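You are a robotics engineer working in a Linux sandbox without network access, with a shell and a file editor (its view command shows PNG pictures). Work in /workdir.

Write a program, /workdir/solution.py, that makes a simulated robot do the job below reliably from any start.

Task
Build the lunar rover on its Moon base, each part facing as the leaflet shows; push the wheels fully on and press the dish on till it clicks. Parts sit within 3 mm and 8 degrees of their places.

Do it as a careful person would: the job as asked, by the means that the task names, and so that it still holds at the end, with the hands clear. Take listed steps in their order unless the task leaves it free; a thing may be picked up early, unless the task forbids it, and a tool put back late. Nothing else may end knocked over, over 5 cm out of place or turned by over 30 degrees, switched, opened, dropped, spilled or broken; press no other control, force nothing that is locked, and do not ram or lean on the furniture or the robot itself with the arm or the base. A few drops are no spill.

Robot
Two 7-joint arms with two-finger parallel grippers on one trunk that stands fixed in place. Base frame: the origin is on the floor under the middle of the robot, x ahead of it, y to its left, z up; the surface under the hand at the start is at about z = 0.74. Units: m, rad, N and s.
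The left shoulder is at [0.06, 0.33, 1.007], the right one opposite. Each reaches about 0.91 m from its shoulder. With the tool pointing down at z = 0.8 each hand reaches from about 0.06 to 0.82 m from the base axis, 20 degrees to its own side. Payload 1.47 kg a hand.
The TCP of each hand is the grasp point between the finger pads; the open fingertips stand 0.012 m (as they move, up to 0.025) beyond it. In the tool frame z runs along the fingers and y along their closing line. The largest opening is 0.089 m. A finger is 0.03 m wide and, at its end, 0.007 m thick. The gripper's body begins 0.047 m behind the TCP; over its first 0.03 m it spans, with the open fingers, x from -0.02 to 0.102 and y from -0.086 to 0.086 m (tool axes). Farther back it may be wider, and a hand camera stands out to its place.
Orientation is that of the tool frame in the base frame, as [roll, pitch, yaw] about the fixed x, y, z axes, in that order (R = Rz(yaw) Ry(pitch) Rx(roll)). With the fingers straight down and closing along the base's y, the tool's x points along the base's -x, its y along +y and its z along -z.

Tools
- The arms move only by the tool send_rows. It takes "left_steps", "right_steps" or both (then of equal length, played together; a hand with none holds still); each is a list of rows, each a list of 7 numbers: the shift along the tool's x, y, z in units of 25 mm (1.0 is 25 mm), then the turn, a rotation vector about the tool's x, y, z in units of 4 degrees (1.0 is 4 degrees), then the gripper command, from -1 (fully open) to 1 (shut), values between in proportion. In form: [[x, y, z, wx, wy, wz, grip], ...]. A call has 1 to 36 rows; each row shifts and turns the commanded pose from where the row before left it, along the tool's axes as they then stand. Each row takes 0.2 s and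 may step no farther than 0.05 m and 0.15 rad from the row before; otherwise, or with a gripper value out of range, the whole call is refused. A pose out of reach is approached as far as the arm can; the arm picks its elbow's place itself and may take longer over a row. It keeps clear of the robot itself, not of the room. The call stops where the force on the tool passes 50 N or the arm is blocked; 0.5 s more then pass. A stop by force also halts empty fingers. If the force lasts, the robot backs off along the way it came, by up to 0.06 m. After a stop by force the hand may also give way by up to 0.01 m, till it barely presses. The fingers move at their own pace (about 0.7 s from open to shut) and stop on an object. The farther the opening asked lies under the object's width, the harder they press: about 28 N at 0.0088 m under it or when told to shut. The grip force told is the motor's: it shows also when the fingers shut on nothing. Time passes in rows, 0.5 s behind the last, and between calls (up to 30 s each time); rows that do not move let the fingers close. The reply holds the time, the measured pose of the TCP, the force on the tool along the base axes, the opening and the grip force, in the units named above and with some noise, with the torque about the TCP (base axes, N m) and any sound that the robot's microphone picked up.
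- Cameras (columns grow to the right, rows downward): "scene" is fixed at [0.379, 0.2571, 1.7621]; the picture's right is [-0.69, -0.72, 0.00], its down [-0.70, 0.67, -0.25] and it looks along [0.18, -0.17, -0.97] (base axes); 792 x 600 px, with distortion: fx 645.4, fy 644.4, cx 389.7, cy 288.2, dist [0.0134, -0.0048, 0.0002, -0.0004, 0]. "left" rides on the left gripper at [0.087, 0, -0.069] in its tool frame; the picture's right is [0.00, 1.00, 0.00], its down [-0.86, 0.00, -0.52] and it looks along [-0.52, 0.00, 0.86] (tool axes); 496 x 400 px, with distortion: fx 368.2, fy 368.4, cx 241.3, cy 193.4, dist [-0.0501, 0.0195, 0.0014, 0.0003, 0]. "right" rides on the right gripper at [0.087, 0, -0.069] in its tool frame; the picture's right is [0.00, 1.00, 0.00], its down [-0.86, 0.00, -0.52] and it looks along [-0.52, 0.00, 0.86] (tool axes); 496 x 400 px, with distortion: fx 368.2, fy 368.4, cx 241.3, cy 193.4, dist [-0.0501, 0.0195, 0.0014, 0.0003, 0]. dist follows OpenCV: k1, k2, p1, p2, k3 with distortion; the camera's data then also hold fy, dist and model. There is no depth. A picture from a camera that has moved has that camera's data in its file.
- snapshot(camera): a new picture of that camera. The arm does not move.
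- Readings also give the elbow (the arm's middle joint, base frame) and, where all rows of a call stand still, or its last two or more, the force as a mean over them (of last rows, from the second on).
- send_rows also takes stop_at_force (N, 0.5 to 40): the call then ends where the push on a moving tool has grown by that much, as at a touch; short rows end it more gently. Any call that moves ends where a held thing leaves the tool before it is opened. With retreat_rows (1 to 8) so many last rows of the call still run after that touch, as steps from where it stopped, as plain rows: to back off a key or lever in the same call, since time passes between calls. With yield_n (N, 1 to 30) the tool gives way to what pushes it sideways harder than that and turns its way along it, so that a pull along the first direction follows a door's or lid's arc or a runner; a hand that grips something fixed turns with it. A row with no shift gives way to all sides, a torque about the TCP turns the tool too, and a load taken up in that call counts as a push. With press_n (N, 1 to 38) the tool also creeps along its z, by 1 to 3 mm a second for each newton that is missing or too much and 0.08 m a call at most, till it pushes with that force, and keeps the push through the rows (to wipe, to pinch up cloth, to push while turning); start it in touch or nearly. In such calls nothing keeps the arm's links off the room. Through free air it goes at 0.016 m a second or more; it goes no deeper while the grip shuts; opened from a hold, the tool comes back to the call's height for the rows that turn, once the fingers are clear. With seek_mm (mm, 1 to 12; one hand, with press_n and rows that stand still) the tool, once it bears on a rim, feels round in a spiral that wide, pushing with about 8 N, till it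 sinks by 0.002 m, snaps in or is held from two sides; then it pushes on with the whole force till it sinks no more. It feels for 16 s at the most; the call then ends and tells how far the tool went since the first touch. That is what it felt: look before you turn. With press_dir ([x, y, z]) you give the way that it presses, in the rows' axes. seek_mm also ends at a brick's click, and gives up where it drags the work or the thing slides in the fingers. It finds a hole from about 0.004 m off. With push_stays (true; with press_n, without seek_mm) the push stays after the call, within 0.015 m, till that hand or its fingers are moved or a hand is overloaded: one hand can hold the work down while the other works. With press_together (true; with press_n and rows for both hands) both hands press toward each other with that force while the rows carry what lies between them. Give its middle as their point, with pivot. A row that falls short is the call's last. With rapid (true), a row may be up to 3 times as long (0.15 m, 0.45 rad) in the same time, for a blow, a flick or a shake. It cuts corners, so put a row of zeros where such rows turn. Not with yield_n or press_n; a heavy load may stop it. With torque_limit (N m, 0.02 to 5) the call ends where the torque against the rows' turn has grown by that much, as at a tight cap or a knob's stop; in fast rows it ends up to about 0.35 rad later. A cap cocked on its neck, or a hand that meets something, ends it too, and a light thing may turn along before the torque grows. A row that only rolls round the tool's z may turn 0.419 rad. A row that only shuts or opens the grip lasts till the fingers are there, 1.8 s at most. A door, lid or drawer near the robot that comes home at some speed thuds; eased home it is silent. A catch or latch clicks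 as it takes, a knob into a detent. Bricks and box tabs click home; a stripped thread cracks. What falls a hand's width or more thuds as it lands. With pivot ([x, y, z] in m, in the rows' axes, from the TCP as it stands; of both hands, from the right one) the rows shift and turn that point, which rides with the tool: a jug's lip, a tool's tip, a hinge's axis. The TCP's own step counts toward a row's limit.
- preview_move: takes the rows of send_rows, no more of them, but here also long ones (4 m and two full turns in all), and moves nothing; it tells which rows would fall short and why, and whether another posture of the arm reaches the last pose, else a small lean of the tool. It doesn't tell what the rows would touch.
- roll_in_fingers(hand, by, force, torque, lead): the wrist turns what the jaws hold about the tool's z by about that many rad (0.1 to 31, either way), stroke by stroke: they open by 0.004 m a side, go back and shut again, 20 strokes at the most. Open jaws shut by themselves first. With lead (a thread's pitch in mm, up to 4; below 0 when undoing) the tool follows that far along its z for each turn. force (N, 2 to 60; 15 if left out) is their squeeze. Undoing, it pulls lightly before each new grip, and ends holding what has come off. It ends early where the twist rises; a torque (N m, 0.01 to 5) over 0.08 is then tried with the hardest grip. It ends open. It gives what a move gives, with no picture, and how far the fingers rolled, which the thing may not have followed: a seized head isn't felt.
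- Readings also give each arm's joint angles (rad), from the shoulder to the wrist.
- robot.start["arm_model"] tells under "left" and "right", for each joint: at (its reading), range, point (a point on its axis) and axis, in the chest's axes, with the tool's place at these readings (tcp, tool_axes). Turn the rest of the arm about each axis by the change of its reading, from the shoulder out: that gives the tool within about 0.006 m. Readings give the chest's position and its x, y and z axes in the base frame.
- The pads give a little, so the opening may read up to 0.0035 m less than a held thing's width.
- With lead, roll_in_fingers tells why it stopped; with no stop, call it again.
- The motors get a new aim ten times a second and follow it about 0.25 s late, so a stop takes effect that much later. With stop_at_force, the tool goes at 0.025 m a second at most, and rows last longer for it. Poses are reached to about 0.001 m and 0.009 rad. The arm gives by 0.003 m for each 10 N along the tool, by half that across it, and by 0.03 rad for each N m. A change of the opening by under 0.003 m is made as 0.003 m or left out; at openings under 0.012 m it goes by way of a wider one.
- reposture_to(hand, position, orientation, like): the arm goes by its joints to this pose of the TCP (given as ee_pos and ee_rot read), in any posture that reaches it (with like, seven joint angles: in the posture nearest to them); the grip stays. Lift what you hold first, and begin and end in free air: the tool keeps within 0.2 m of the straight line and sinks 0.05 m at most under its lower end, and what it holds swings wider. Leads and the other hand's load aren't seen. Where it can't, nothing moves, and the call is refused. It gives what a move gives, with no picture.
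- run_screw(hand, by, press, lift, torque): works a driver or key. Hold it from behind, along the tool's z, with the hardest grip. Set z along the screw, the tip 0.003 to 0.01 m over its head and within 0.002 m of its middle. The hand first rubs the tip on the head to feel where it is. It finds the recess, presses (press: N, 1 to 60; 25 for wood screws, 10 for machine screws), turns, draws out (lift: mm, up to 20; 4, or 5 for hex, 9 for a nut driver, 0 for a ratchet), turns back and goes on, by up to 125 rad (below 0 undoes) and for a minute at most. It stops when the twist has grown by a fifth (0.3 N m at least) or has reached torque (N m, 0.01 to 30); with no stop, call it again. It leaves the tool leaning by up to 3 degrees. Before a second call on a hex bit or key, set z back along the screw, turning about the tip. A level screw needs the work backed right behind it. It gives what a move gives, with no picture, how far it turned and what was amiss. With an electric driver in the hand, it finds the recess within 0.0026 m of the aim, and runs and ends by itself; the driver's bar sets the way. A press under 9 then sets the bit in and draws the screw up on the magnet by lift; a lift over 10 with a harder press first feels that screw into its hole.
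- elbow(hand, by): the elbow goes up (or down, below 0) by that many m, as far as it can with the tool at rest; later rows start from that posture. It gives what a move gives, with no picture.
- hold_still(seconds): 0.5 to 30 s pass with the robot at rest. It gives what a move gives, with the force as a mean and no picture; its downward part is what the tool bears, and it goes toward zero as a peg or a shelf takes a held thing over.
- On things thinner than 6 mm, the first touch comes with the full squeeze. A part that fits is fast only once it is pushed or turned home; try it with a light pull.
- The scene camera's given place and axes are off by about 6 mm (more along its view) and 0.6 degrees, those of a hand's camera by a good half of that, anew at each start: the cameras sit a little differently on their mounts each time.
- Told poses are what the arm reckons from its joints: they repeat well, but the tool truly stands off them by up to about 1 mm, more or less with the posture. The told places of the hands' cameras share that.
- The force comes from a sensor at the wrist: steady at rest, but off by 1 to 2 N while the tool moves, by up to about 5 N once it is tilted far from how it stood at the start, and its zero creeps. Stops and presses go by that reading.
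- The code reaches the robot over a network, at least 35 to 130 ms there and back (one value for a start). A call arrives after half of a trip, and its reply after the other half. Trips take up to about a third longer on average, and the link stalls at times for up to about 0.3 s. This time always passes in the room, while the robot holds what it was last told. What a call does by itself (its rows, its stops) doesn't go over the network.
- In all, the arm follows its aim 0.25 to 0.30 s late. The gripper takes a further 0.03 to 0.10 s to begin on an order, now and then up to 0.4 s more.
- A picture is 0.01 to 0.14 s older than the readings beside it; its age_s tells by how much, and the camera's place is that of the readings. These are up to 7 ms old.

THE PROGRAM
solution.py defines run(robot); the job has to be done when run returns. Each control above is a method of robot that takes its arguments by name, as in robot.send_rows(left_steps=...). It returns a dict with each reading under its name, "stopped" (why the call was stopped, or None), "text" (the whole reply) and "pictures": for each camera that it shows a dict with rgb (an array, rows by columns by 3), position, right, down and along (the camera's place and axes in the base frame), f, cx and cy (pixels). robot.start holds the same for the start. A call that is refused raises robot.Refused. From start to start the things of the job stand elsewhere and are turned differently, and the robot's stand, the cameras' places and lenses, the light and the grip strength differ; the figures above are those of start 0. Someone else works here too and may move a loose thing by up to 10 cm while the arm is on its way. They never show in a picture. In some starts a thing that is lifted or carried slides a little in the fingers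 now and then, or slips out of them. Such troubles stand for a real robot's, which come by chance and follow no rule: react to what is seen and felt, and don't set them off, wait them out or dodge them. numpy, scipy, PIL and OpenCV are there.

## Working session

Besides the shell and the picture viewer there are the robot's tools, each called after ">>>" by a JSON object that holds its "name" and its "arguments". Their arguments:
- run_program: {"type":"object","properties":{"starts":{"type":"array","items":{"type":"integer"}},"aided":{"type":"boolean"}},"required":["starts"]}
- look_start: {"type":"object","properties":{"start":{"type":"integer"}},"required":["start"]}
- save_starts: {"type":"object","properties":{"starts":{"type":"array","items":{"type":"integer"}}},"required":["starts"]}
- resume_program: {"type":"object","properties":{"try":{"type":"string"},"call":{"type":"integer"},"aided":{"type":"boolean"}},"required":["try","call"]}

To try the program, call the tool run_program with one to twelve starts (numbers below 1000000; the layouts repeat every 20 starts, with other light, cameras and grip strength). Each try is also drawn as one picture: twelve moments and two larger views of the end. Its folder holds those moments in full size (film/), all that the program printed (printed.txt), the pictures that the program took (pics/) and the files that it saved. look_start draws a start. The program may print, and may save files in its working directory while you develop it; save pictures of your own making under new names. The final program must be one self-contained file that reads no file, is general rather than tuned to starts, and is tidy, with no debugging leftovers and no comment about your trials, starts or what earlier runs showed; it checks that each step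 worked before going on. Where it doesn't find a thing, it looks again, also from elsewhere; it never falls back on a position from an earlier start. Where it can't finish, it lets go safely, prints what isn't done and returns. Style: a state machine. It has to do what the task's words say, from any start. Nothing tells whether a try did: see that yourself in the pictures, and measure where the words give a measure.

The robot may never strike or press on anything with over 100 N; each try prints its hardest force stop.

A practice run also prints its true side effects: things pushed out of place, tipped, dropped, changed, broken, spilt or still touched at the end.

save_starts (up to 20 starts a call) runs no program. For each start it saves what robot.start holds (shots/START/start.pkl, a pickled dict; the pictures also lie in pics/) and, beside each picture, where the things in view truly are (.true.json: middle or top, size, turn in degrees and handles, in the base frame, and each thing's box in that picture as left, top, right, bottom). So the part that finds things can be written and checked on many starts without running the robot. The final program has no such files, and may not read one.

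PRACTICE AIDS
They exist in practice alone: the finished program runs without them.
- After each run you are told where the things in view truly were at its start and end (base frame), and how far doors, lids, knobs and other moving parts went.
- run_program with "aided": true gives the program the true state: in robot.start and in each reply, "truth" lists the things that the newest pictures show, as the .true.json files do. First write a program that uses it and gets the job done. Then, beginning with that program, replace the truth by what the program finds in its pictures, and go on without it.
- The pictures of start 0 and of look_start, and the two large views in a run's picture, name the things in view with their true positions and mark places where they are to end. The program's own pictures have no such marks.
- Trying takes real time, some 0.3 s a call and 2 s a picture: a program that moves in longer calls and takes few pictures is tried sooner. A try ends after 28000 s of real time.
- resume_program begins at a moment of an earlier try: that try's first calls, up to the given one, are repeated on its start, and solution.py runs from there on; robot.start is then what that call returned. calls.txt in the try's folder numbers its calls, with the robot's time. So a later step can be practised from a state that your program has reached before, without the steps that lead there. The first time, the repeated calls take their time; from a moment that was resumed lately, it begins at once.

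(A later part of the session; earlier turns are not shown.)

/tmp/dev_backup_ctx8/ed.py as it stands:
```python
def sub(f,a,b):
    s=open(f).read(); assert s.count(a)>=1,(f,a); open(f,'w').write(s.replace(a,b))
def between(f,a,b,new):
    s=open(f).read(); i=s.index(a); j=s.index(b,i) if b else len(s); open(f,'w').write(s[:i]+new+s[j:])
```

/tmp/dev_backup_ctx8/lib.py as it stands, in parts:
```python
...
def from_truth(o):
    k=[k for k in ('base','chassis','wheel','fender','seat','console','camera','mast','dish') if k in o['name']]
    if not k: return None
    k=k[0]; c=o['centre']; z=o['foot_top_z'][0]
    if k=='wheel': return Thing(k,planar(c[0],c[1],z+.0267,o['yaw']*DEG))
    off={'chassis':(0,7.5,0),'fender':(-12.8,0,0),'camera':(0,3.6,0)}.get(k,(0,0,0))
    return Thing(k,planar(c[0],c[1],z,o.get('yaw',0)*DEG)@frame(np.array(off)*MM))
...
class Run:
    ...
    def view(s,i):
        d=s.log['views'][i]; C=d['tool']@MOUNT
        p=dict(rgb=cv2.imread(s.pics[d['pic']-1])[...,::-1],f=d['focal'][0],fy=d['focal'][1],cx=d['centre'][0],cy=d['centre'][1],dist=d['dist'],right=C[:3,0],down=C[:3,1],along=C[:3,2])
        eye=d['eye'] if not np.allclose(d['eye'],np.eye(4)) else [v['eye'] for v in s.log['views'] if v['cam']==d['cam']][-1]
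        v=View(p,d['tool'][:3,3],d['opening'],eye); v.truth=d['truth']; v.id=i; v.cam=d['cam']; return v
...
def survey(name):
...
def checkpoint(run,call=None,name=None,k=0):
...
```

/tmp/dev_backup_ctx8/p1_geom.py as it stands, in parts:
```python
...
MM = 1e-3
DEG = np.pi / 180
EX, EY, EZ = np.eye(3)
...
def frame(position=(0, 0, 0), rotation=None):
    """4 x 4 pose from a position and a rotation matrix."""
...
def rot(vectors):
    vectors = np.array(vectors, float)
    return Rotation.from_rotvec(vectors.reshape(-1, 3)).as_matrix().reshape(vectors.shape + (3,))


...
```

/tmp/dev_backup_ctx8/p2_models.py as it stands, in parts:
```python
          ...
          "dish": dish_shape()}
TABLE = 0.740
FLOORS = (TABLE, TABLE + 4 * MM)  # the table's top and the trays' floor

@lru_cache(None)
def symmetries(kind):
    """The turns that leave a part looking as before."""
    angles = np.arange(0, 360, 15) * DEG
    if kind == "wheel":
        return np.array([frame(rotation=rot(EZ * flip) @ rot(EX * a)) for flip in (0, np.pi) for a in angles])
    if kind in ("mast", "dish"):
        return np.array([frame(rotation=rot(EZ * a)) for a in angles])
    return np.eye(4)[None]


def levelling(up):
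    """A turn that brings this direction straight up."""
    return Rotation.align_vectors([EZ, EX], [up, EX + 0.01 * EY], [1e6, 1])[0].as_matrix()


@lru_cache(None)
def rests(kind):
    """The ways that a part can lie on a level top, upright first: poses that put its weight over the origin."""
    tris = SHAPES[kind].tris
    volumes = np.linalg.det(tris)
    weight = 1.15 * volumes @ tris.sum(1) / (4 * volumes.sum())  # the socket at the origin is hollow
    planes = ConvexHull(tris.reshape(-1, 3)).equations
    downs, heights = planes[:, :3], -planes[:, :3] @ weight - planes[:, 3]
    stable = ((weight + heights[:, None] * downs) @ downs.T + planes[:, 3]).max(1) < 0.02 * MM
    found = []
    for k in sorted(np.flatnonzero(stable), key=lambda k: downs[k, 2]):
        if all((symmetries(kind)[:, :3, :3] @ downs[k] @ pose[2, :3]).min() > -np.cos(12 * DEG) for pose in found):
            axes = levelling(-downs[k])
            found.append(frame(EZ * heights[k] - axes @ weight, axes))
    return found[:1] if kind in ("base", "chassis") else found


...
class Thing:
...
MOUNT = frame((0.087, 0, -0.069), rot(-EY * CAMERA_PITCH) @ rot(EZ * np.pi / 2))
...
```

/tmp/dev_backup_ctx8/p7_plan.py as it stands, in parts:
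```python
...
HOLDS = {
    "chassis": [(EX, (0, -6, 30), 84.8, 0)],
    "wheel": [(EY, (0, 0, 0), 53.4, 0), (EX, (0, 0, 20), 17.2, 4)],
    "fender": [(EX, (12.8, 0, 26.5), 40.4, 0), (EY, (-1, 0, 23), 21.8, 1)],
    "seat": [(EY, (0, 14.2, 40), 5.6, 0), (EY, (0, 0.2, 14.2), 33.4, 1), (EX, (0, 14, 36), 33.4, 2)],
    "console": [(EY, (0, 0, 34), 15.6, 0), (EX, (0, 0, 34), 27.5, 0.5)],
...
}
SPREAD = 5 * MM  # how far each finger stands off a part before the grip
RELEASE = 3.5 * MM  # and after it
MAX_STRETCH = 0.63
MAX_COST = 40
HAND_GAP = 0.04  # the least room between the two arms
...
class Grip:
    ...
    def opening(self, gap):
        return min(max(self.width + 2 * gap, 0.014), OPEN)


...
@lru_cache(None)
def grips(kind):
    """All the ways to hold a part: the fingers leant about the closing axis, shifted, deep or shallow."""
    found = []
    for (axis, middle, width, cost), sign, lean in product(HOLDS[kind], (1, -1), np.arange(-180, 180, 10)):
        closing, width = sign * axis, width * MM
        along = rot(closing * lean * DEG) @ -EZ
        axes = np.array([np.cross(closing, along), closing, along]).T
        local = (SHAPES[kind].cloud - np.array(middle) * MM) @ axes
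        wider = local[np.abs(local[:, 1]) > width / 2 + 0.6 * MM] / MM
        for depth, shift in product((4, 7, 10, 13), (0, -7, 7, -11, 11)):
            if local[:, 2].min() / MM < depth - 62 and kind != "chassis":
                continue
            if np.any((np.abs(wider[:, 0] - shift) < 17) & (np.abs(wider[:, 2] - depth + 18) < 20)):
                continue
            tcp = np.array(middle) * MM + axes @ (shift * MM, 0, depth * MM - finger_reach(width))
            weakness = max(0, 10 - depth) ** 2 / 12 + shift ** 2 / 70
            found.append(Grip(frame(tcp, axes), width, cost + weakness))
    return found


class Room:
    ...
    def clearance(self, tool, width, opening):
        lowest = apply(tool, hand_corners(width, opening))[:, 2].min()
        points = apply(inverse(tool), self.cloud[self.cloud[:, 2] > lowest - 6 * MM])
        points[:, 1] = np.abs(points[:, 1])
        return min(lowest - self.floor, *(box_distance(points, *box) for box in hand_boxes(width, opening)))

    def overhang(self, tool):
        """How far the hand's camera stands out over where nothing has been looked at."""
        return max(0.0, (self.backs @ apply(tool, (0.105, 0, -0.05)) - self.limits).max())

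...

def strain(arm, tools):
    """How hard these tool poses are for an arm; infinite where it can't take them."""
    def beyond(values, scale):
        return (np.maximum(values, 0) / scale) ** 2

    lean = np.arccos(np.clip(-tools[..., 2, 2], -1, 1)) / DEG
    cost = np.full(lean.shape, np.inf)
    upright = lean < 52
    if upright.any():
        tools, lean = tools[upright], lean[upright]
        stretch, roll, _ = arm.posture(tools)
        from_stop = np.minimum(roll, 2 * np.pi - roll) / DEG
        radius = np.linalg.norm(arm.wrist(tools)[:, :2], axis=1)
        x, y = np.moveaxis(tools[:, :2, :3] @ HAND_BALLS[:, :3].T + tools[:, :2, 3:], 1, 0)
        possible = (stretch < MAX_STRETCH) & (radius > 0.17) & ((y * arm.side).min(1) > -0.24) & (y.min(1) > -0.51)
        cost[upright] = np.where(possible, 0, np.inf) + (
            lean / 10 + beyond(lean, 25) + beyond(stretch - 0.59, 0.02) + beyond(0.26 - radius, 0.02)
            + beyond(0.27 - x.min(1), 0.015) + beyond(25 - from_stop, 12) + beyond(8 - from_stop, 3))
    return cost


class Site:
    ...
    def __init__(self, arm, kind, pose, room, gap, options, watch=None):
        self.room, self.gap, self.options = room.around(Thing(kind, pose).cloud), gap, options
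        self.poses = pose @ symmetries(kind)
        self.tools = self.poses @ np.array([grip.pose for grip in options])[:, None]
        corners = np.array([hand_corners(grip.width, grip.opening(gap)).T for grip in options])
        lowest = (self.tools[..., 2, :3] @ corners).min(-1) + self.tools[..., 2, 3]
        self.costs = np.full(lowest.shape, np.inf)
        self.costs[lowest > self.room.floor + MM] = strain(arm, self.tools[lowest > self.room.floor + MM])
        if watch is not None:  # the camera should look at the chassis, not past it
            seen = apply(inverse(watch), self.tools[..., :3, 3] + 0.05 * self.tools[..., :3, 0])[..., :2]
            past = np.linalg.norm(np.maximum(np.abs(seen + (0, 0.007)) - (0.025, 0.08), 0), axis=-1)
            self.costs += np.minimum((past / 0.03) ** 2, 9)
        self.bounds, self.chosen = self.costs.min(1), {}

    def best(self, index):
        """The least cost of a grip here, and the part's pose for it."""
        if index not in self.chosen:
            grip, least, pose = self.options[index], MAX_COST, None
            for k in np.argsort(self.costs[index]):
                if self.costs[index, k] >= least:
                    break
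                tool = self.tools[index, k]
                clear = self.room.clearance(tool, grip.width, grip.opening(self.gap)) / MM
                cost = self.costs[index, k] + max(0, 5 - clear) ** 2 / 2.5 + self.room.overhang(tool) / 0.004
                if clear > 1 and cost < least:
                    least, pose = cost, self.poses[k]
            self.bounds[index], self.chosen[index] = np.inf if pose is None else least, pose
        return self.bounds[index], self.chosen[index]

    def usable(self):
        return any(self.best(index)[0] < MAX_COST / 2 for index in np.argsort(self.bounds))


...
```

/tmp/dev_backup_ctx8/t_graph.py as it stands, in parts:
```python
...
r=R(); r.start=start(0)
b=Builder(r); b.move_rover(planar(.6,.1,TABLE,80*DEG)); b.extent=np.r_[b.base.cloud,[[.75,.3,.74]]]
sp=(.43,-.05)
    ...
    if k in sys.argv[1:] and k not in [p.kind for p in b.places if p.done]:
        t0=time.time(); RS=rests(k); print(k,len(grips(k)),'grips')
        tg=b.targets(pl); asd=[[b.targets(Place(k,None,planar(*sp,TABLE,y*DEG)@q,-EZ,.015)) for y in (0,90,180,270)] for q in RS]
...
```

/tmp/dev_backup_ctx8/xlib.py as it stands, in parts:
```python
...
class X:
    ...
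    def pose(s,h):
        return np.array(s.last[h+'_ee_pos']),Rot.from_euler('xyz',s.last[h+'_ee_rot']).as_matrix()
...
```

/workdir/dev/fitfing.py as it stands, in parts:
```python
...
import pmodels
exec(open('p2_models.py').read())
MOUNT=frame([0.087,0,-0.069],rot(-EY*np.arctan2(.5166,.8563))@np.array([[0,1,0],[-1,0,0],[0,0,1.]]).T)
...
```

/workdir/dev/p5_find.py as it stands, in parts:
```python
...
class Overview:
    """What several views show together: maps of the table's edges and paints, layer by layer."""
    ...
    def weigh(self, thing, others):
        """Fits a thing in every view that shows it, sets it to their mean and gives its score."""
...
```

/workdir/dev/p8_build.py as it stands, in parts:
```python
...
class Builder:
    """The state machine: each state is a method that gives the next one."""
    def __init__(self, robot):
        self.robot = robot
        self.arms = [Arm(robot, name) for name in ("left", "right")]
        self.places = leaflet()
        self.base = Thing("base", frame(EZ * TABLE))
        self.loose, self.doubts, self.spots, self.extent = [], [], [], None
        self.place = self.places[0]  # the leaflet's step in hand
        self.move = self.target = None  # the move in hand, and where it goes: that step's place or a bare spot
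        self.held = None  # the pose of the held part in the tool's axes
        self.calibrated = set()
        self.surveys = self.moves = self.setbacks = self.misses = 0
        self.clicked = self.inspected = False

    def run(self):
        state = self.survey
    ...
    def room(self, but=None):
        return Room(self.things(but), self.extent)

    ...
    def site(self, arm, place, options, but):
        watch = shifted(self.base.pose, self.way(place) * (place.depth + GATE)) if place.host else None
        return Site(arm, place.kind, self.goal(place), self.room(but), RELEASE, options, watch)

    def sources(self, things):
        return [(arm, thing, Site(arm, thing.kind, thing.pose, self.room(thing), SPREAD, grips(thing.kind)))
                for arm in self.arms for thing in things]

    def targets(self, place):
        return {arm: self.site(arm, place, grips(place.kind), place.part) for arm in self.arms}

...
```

```bash
cd /workdir/dev && python3 - <<'P'
from ed import *
sub('p7_plan.py','''SPREAD = 5 * MM''','''# Holds for parts that have fallen over.
SPARE_HOLDS = {
    "chassis": [(EX, (0, y, 30), 84.8, 3) for y in (-40, 30)],
    "wheel": [(EY, (4, 0, 0), 53.4, 2)],
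    "fender": [(EY, (x, 0, 12.3), 56, 4) for x in (14, 27)] + [(EZ, (2, 0, 14.15), 28.3, 3), (EY, (-1, 0, 6), 21.8, 3)],
    "seat": [hold for s in (-1, 1) for hold in ((EX, (0, 10 * s, 14), 33.4, 3), (EY, (10 * s, 14.2, 38), 5.6, 2),
                                                (EY, (9 * s, 0.2, 14.2), 33.4, 3))],
    "console": [hold for s in (-1, 1) for hold in ((EX, (0, 4 * s, 35), 27.5, 2), (EY, (8 * s, 0, 35), 15.6, 2),
                                                   (EX, (0, 4 * s, 6), 23.7, 3), (EY, (6 * s, 0, 6), 15.8, 3))],
    "camera": [(EY, (x, -3.5, 30), 34.4, 3) for x in (-3, 3)] + [(EX, (0, y, 33), 15.4, 2) for y in (-5, 9)]
              + [(axis, (0, 0, 4), 17.9, 3) for axis in (EX, EY)],
    "mast": [(EY, (0, 0, 44), 11.8, 1), (EY, (0, 0, 6), 19, 3)],
    "dish": [(EY, (0, 0, 5), 17.8, 3)],
}
SPREAD = 5 * MM''')
sub('p7_plan.py','MAX_COST = 40','EASY, MAX_COST = 25, 60')
sub('p7_plan.py','''def grips(kind):''','''def grips(kind, spare):''')
sub('p7_plan.py','''    found = []
    for (axis, middle, width, cost), sign, lean in product(HOLDS[kind], (1, -1), np.arange(-180, 180, 10)):
        closing, width = sign * axis, width * MM
        along = rot(closing * lean * DEG) @ -EZ
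''','''    found, holds = [], HOLDS[kind] + SPARE_HOLDS[kind] * spare
    for (axis, middle, width, cost), sign, lean in product(holds, (1, -1), np.arange(-180, 180, 10)):
        closing, width = sign * axis, width * MM
        along = rot(closing * lean * DEG) @ (EX if axis is EZ else -EZ)
''')
sub('p7_plan.py','''    def beyond(values, scale):
        return (np.maximum(values, 0) / scale) ** 2

''','')
sub('p7_plan.py','''def strain(arm, tools):''','''def beyond(excess, scale):
    return (np.maximum(excess, 0) / scale) ** 2


def crowding(clearance):
    return beyond(5 * MM - clearance, 1.6 * MM)


def strain(arm, tools):''')
sub('p7_plan.py','upright = lean < 52','upright = lean < 62')
sub('p7_plan.py','''            lean / 10 + beyond(lean, 25) + beyond(stretch - 0.59, 0.02) + beyond(0.26 - radius, 0.02)
            + beyond(0.27 - x.min(1), 0.015) + beyond(25 - from_stop, 12) + beyond(8 - from_stop, 3))
''','''            lean / 10 + beyond(lean, 25) + beyond(lean - 50, 5) + beyond(stretch - 0.59, 0.02)
            + beyond(0.26 - radius, 0.02) + beyond(0.27 - x.min(1), 0.015)
            + beyond(25 - from_stop, 12) + beyond(8 - from_stop, 3))
''')
sub('p7_plan.py','''            self.costs += np.minimum((past / 0.03) ** 2, 9)
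        self.bounds, self.chosen = self.costs.min(1), {}
''','''            slant = np.arccos(np.clip(-self.tools[..., 2, :3] @ MOUNT[:3, 2], -1, 1)) / DEG
            self.costs += np.minimum(beyond(past, 0.03), 9) + beyond(slant - 58, 4)
        self.bounds, self.chosen = (self.costs + crowding(lowest - self.room.floor)).min(1), {}
''')
sub('p7_plan.py','''                clear = self.room.clearance(tool, grip.width, grip.opening(self.gap)) / MM
                cost = self.costs[index, k] + max(0, 5 - clear) ** 2 / 2.5 + self.room.overhang(tool) / 0.004
                if clear > 1 and cost < least:
''','''                clear = self.room.clearance(tool, grip.width, grip.opening(self.gap))
                cost = self.costs[index, k] + crowding(clear) + self.room.overhang(tool) / 0.004
                if clear > MM and cost < least:
''')
sub('p7_plan.py','self.best(index)[0] < MAX_COST / 2 for','self.best(index)[0] < EASY for')
sub('p2_models.py','''@lru_cache(None)
def symmetries(kind):
    """The turns that leave a part looking as before."""
    angles = np.arange(0, 360, 15) * DEG
    if kind == "wheel":
        return np.array([frame(rotation=rot(EZ * flip) @ rot(EX * a)) for flip in (0, np.pi) for a in angles])
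    if kind in ("mast", "dish"):
        return np.array([frame(rotation=rot(EZ * a)) for a in angles])
    return np.eye(4)[None]
''','''@lru_cache(None)
def symmetries(kind):
    """The turns that leave a part looking as before."""
    if kind not in ROUND:
        return np.eye(4)[None]
    return np.array([frame(rotation=rot(EZ * flip * DEG) @ rot(ROUND[kind] * angle * DEG))
                     for flip in ((0, 180) if kind == "wheel" else (0,)) for angle in range(0, 360, 15)])


def squared(kind, pose):
    """The same pose, but for a round part spun about its axis so that its y is level."""
    if kind not in ROUND or abs(pose[2, :3] @ ROUND[kind]) > 0.999:
        return pose
    angle = np.arctan2(-pose[2, 1], pose[2, :3] @ np.cross(ROUND[kind], EY))
    return pose @ frame(rotation=rot(ROUND[kind] * angle))
''')
sub('p2_models.py','''TABLE = 0.740''','''ROUND = {"wheel": EX, "mast": EZ, "dish": EZ}
TABLE = 0.740''')
sub('p2_models.py','found.append(frame(EZ * heights[k] - axes @ weight, axes))','found.append(squared(kind, frame(EZ * heights[k] - axes @ weight, axes)))')
sub('p8_build.py','''self.room(thing), SPREAD, grips(thing.kind)))''','''self.room(thing), SPREAD, grips(thing.kind, self.spare)))''')
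sub('p8_build.py','''self.site(arm, place, grips(place.kind), place.part)''','''self.site(arm, place, grips(place.kind, self.spare), place.part)''')
sub('p8_build.py','''        self.clicked = self.inspected = False

    def run''','''        self.clicked = self.inspected = self.spare = False

    def run''')
sub('t_graph.py',"b=Builder(r);","b=Builder(r); b.spare=True;")
sub('t_graph.py',"len(grips(k))","len(grips(k,True))")
P
(timeout 560 python3 t_graph.py fender console mast > /tmp/ga.txt 2>&1 & timeout 560 python3 t_graph.py wheel seat camera dish > /tmp/gb.txt 2>&1; wait); cat /tmp/ga.txt /tmp/gb.txt
```

```text
fender 6162 grips
0 [0.4, -0.0, -0.9]    place 8/8( 9) |    .    8/8(12) 8/8(12)    -       -       -    8/8(14)    -   
1 [0.0, -0.6, -0.8]    place 8/8(11) | 8/8(11)    .    8/8(11)    -       -       -       -       -   
2 [-0.0, 0.6, -0.8]    place 8/8(11) | 8/8(11) 8/8(11)    .       -       -       -       -       -   
3 [-0.8, -0.6, 0.0]    place 7/8(39) |    -       -       -       .    8/8(23) 8/8(14)    -       -   
4 [-0.8, 0.6, 0.0]     place 7/8(38) |    -       -       -    8/8(23)    .    8/8(14)    -       -   
5 [-1.0, 0.0, 0.0]     place 8/8(25) |    -       -       -    8/8(14) 8/8(14)    .       -    7/8(21)
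6 [1.0, -0.0, 0.0]     place 7/8(28) | 8/8(14)    -       -       -       -       -       .    7/8(19)
7 [-0.0, -0.0, 1.0]    place    -    |    -       -       -       -       -    7/8(22) 8/8(20)    .   
4s
console 12616 grips
0 [0.0, -0.0, -1.0]    place 8/8( 1) |    .    7/8(22) 7/8(18) 7/8(18) 7/8(22)    -   
1 [0.0, -1.0, -0.0]    place 6/8(32) | 7/8(22)    .       -       -       -    6/8(23)
2 [1.0, -0.0, 0.0]     place 8/8(19) | 7/8(18)    -       .       -       -    7/8(19)
3 [-1.0, 0.0, 0.0]     place 8/8(21) | 7/8(18)    -       -       .       -    7/8(19)
4 [-0.0, 1.0, -0.0]    place    -    | 7/8(22)    -       -       -       .    6/8(23)
5 [-0.0, -0.0, 1.0]    place    -    |    -    7/8(23) 7/8(19) 7/8(19) 7/8(23)    .   
6s
mast 2802 grips
0 [0.0, -0.0, -1.0]    place 8/8( 5) |    .    8/8(26)    -   
1 [1.0, -0.0, 0.0]     place 7/8(34) | 7/8(26)    .    8/8(24)
2 [-0.0, -0.0, 1.0]    place    -    |    -    8/8(24)    .   
3s
wheel 4320 grips
0 [-0.0, -0.0, -1.0]   place 8/8( 2) |    .    8/8(25)
1 [-1.0, 0.0, 0.0]     place 8/8(29) | 8/8(25)    .   
5s
seat 10742 grips
0 [0.0, -0.0, -1.0]    place 8/8( 0) |    .    8/8(14) 7/8(22) 8/8(18) 8/8(17)    -   
1 [0.0, -1.0, -0.3]    place 8/8(14) | 8/8(14)    .       -       -       -    8/8(13)
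2 [-0.0, 1.0, -0.0]    place    -    | 7/8(22)    -       .       -       -       -   
3 [1.0, -0.0, 0.0]     place 7/8(21) | 7/8(17)    -       -       .       -       -   
4 [-1.0, 0.0, 0.0]     place 7/8(21) | 7/8(17)    -       -       -       .       -   
5 [0.0, -0.7, 0.7]     place    -    |    -    8/8(13)    -       -       -       .   
5s
camera 8600 grips
0 [0.0, -0.0, -1.0]    place 8/8( 5) |    .    8/8(10) 8/8(13) 8/8(13) 8/8(15) 6/8(25) 6/8(25)    -   
1 [0.0, -0.9, -0.4]    place 8/8(13) | 8/8(10)    .    8/8( 3) 8/8( 3)    -       -       -       -   
2 [-0.3, -0.9, -0.3]   place 8/8(19) | 8/8(13) 8/8( 3)    .    8/8( 5)    -       -       -       -   
3 [0.3, -0.9, -0.3]    place 7/8(19) | 8/8(13) 8/8( 3) 8/8( 5)    .       -       -       -       -   
4 [-0.0, 1.0, -0.2]    place    -    | 8/8(15)    -       -       -       .       -       -    4/8(35)
5 [-1.0, 0.0, 0.0]     place    -    | 7/8(25)    -       -       -       -       .       -    6/8(26)
6 [1.0, -0.0, 0.0]     place    -    | 7/8(25)    -       -       -       -       -       .    6/8(26)
7 [-0.0, -0.0, 1.0]    place    -    |    -       -       -       -    6/8(34) 7/8(26) 7/8(26)    .   
6s
dish 1540 grips
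0 [0.0, -0.0, -1.0]    place 8/8( 6) |    .    8/8(10)    -       -   
1 [0.7, -0.0, -0.7]    place 8/8(10) | 8/8(10)    .       -       -   
2 [0.5, 0.0, 0.9]      place    -    |    -       -       .    8/8(10)
3 [-0.0, -0.0, 1.0]    place    -    |    -       -    8/8(10)    .   
1s
```

```bash
cd /workdir/dev && cat > t_keep.py <<'P'
from lib import *
for n in sys.argv[1:]:
    r=Run('021_start'+n); b=checkpoint(r,name='choose'); i0=min(i for _,ids in r.log['close'] for i in ids)-8
    V0,T0=survey('021_start'+n); O0=Overview(V0)
    V=[r.view(i) for i in range(i0,i0+8)]; O=Overview(V); standing=[b.base]+b.built; t0=time.time()
    T={}
    for v in V:
        for o in v.truth:
            t=from_truth(o)
            if t: T[(t.kind,tuple(np.round(o['centre'],2)))]=(t.kind,np.array(o['centre']),o.get('tilt',0))
    s1=s2=''
    for t in T0:
        if t.kind in('base',): continue
        there=any(k==t.kind and np.linalg.norm((c-t.middle)[:2])<.006 and (tl<5 or k=='wheel') for k,c,tl in T.values())
        a=O0.weigh(Thing(t.kind,t.pose),standing[:1]); c=O.weigh(Thing(t.kind,t.pose),standing)
        if there: s1+=' %s %.2f/%.2f'%(t.kind[:3],a,c)
        else: s2+=' %s %.2f/%.2f'%(t.kind[:3],a,c)
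    print(n,'THERE',s1,'\n    GONE',s2,flush=True)
P
(python3 t_keep.py 301 302 303 > /tmp/ka.txt 2>&1 & python3 t_keep.py 304 308 > /tmp/kb.txt 2>&1; wait); cat /tmp/ka.txt /tmp/kb.txt
```

```text
301 THERE  whe 0.75/0.76 whe 0.77/0.79 fen 0.70/0.68 whe 0.78/0.75 fen 0.71/0.69 
    GONE  cha 0.61/0.02 fen 0.61/0.03 fen 0.63/0.06 whe 0.77/0.06 sea 0.53/0.02 sea 0.53/0.02 con 0.61/0.01 cam 0.52/0.02 mas 0.32/0.03 dis 0.58/0.04
302 THERE  whe 0.74/0.59 whe 0.76/0.77 fen 0.67/0.69 whe 0.73/0.78 whe 0.74/0.74 fen 0.71/0.70 
    GONE  cha 0.62/0.03 fen 0.63/0.04 fen 0.68/0.04 sea 0.54/0.01 sea 0.55/0.02 con 0.63/0.01 cam 0.57/0.05 mas 0.30/0.02 dis 0.61/0.03
303 THERE  whe 0.65/0.68 fen 0.60/0.57 fen 0.59/0.24 whe 0.73/0.53 whe 0.72/0.72 fen 0.62/0.69 
    GONE  cha 0.51/0.02 whe 0.69/0.04 fen 0.66/0.05 sea 0.38/0.06 sea 0.39/0.01 con 0.47/0.00 cam 0.48/0.03 mas 0.24/0.03 dis 0.63/0.02
304 THERE  whe 0.75/0.75 fen 0.69/0.68 whe 0.75/0.76 whe 0.75/0.72 fen 0.70/0.68 
    GONE  cha 0.63/0.02 whe 0.74/0.03 fen 0.60/0.03 fen 0.65/0.05 sea 0.54/0.05 sea 0.56/0.02 con 0.65/0.14 cam 0.49/0.12 mas 0.29/0.03 dis 0.56/0.03
308 THERE  fen 0.66/0.67 whe 0.79/0.79 fen 0.71/0.70 whe 0.80/0.77 whe 0.78/0.79 
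    GONE  cha 0.65/0.02 whe 0.79/0.04 fen 0.68/0.06 fen 0.72/0.05 sea 0.58/0.01 sea 0.56/0.01 con 0.64/0.01 cam 0.56/0.02 mas 0.32/0.03 dis 0.58/0.03
```

```bash
cd /workdir/dev && (timeout 570 python3 t_lead.py 301 302 303 > /tmp/la.txt 2>&1 & timeout 570 python3 t_lead.py 304 308 > /tmp/lb.txt 2>&1; wait); cat /tmp/la.txt /tmp/lb.txt
```

```text
301 wheel 4  0.77(OK90) 0.79(OK90) 0.76(OK90) !0.40(OK162) 0.25(48,0) 0.20(85,11) 0.20(59,-4) 0.23(51,11)
301 fender 4  0.68(OK0) 0.69(OK0) 0.50(OK9) !0.49(OK29)
301 seat 2  !0.60(OK90) !0.49(OK90) 0.24(74,54) 0.18(83,50) 0.28(76,66) 0.18(68,53) !0.24(81,52) 0.24(85,55)
301 dish 1  0.22(69,-41) !0.31(OK164) !0.27(whe) !0.24(78,-44)
301 camera 1  !0.44(OK92) !0.32(whe) !0.26(whe) 0.16(64,-40) !0.26(dis) !0.27(sea) !0.27(whe) 0.12(73,-43)
301 console 1  !0.45(whe) 0.30(sea) !0.38(OK90) 0.19(66,2) 0.21(dis) !0.22(62,-4) 0.18(46,-14)
301 mast 1  0.27(dis) !0.23(sea) !0.18(81,38) !0.16(cam) !0.20(84,6)
302 wheel 4  0.76(OK90) 0.78(OK90) 0.73(OK90) 0.59(OK87) 0.45(53,-5) 0.20(69,64) 0.15(70,52) 0.14(76,56)
302 fender 4  0.69(OK0) 0.70(OK0) 0.51(OK15) !0.54(OK90)
302 seat 2  0.57(OK0) !0.53(OK90) 0.27(70,67) 0.24(67,54) 0.24(82,60) 0.23(80,55) 0.22(68,57) !0.24(75,52)
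302 dish 1  0.20(64,-41) !0.23(73,-44) !0.17(whe)
302 camera 1  !0.54(OK108) !0.26(whe) !0.26(whe) !0.30(whe) 0.16(59,-40) !0.25(whe) !0.21(con) !0.23(dis)
302 console 1  0.33(sea) !0.44(whe) !0.41(OK89) !0.32(whe) 0.30(48,14) 0.27(mas) 0.29(OK89) 0.20(cam)
302 mast 1  !0.57(OK92) 0.21(mas) 0.20(sea) !0.19(sea) !0.15(66,60) !0.20(con)
303 wheel 4  0.70(OK90) 0.67(OK90) 0.66(OK91) !0.64(OK174) 0.24(72,37) 0.22(mas) 0.15(80,42) 0.16(75,22)
303 fender 4  0.69(OK0) 0.57(OK0) !0.46(OK165) !0.23(fen)
303 seat 2  0.36(OK0) 0.21(59,64) !0.41(OK90) 0.17(58,68) !0.22(55,16) !0.18(69,61) !0.14(72,23) 0.17(72,64)
303 dish 1  0.17(54,-31) !0.27(63,-34) !0.29(whe) !0.28(dis) !0.20(57,-44)
303 camera 1  !0.33(OK0) !0.29(whe) !0.29(dis) !0.27(whe) !0.27(whe) 0.16(50,-31) !0.21(sea) !0.22(83,43)
303 console 1  0.25(55,17) 0.33(whe) 0.25(sea) !0.35(whe) 0.23(cam) 0.20(cam) 0.18(sea) !0.35(OK100)
303 mast 1  0.43(whe) !0.28(cam) !0.20(sea) !0.16(54,16)
304 wheel 4  0.76(OK90) 0.75(OK90) 0.72(OK90) !0.46(OK11) 0.26(51,14) 0.21(con) 0.26(56,13) 0.17(65,-2)
304 fender 4  0.68(OK0) 0.68(OK0) !0.46(OK90) !0.36(OK34) !0.18(79,16)
304 seat 2  !0.48(OK72) 0.24(80,53) !0.32(OK90) 0.17(68,53) !0.19(48,25) !0.20(49,13) !0.21(whe) 0.21(83,51)
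304 dish 1  0.48(OK0) 0.21(69,-41) !0.24(whe) !0.25(78,-44) !0.18(72,-46)
304 camera 1  0.51(OK0) !0.29(whe) 0.19(sea) !0.27(whe) !0.24(whe) 0.16(74,-43) !0.20(52,9) !0.20(63,-1)
304 console 1  !0.66(OK90) 0.28(67,18) !0.30(61,-1) 0.21(mas) 0.18(66,6) 0.17(mas)
304 mast 1  !0.58(OK92) !0.16(45,-12) !0.17(whe) !0.20(con) !0.15(sea) !0.20(85,46)
308 wheel 4  0.77(OK90) 0.79(OK90) 0.79(OK90) !0.44(OK17) 0.27(84,9) 0.16(45,10) 0.16(48,-1) 0.16(60,2)
308 fender 4  0.70(OK0) 0.67(OK0) !0.45(OK180) !0.31(OK180)
308 seat 2  0.54(OK0) !0.55(OK90) 0.29(86,54) 0.19(83,50) 0.23(72,54) 0.25(80,53) 0.19(75,54) 0.23(68,53)
308 dish 1  !0.57(OK150) 0.23(69,-41) !0.29(78,-44) !0.24(whe) !0.19(whe) !0.18(whe)
308 camera 1  0.55(OK0) !0.31(whe) 0.16(64,-40) !0.27(dis) !0.26(whe) !0.25(whe) 0.13(72,-44) 0.14(73,-44)
308 console 1  !0.45(OK114) 0.30(sea) 0.22(47,5) 0.12(74,-8) 0.09(74,-6) 0.16(45,7)
308 mast 1  !0.50(OK92) !0.27(82,4) !0.27(sea) !0.22(dis) !0.18(fen)
```

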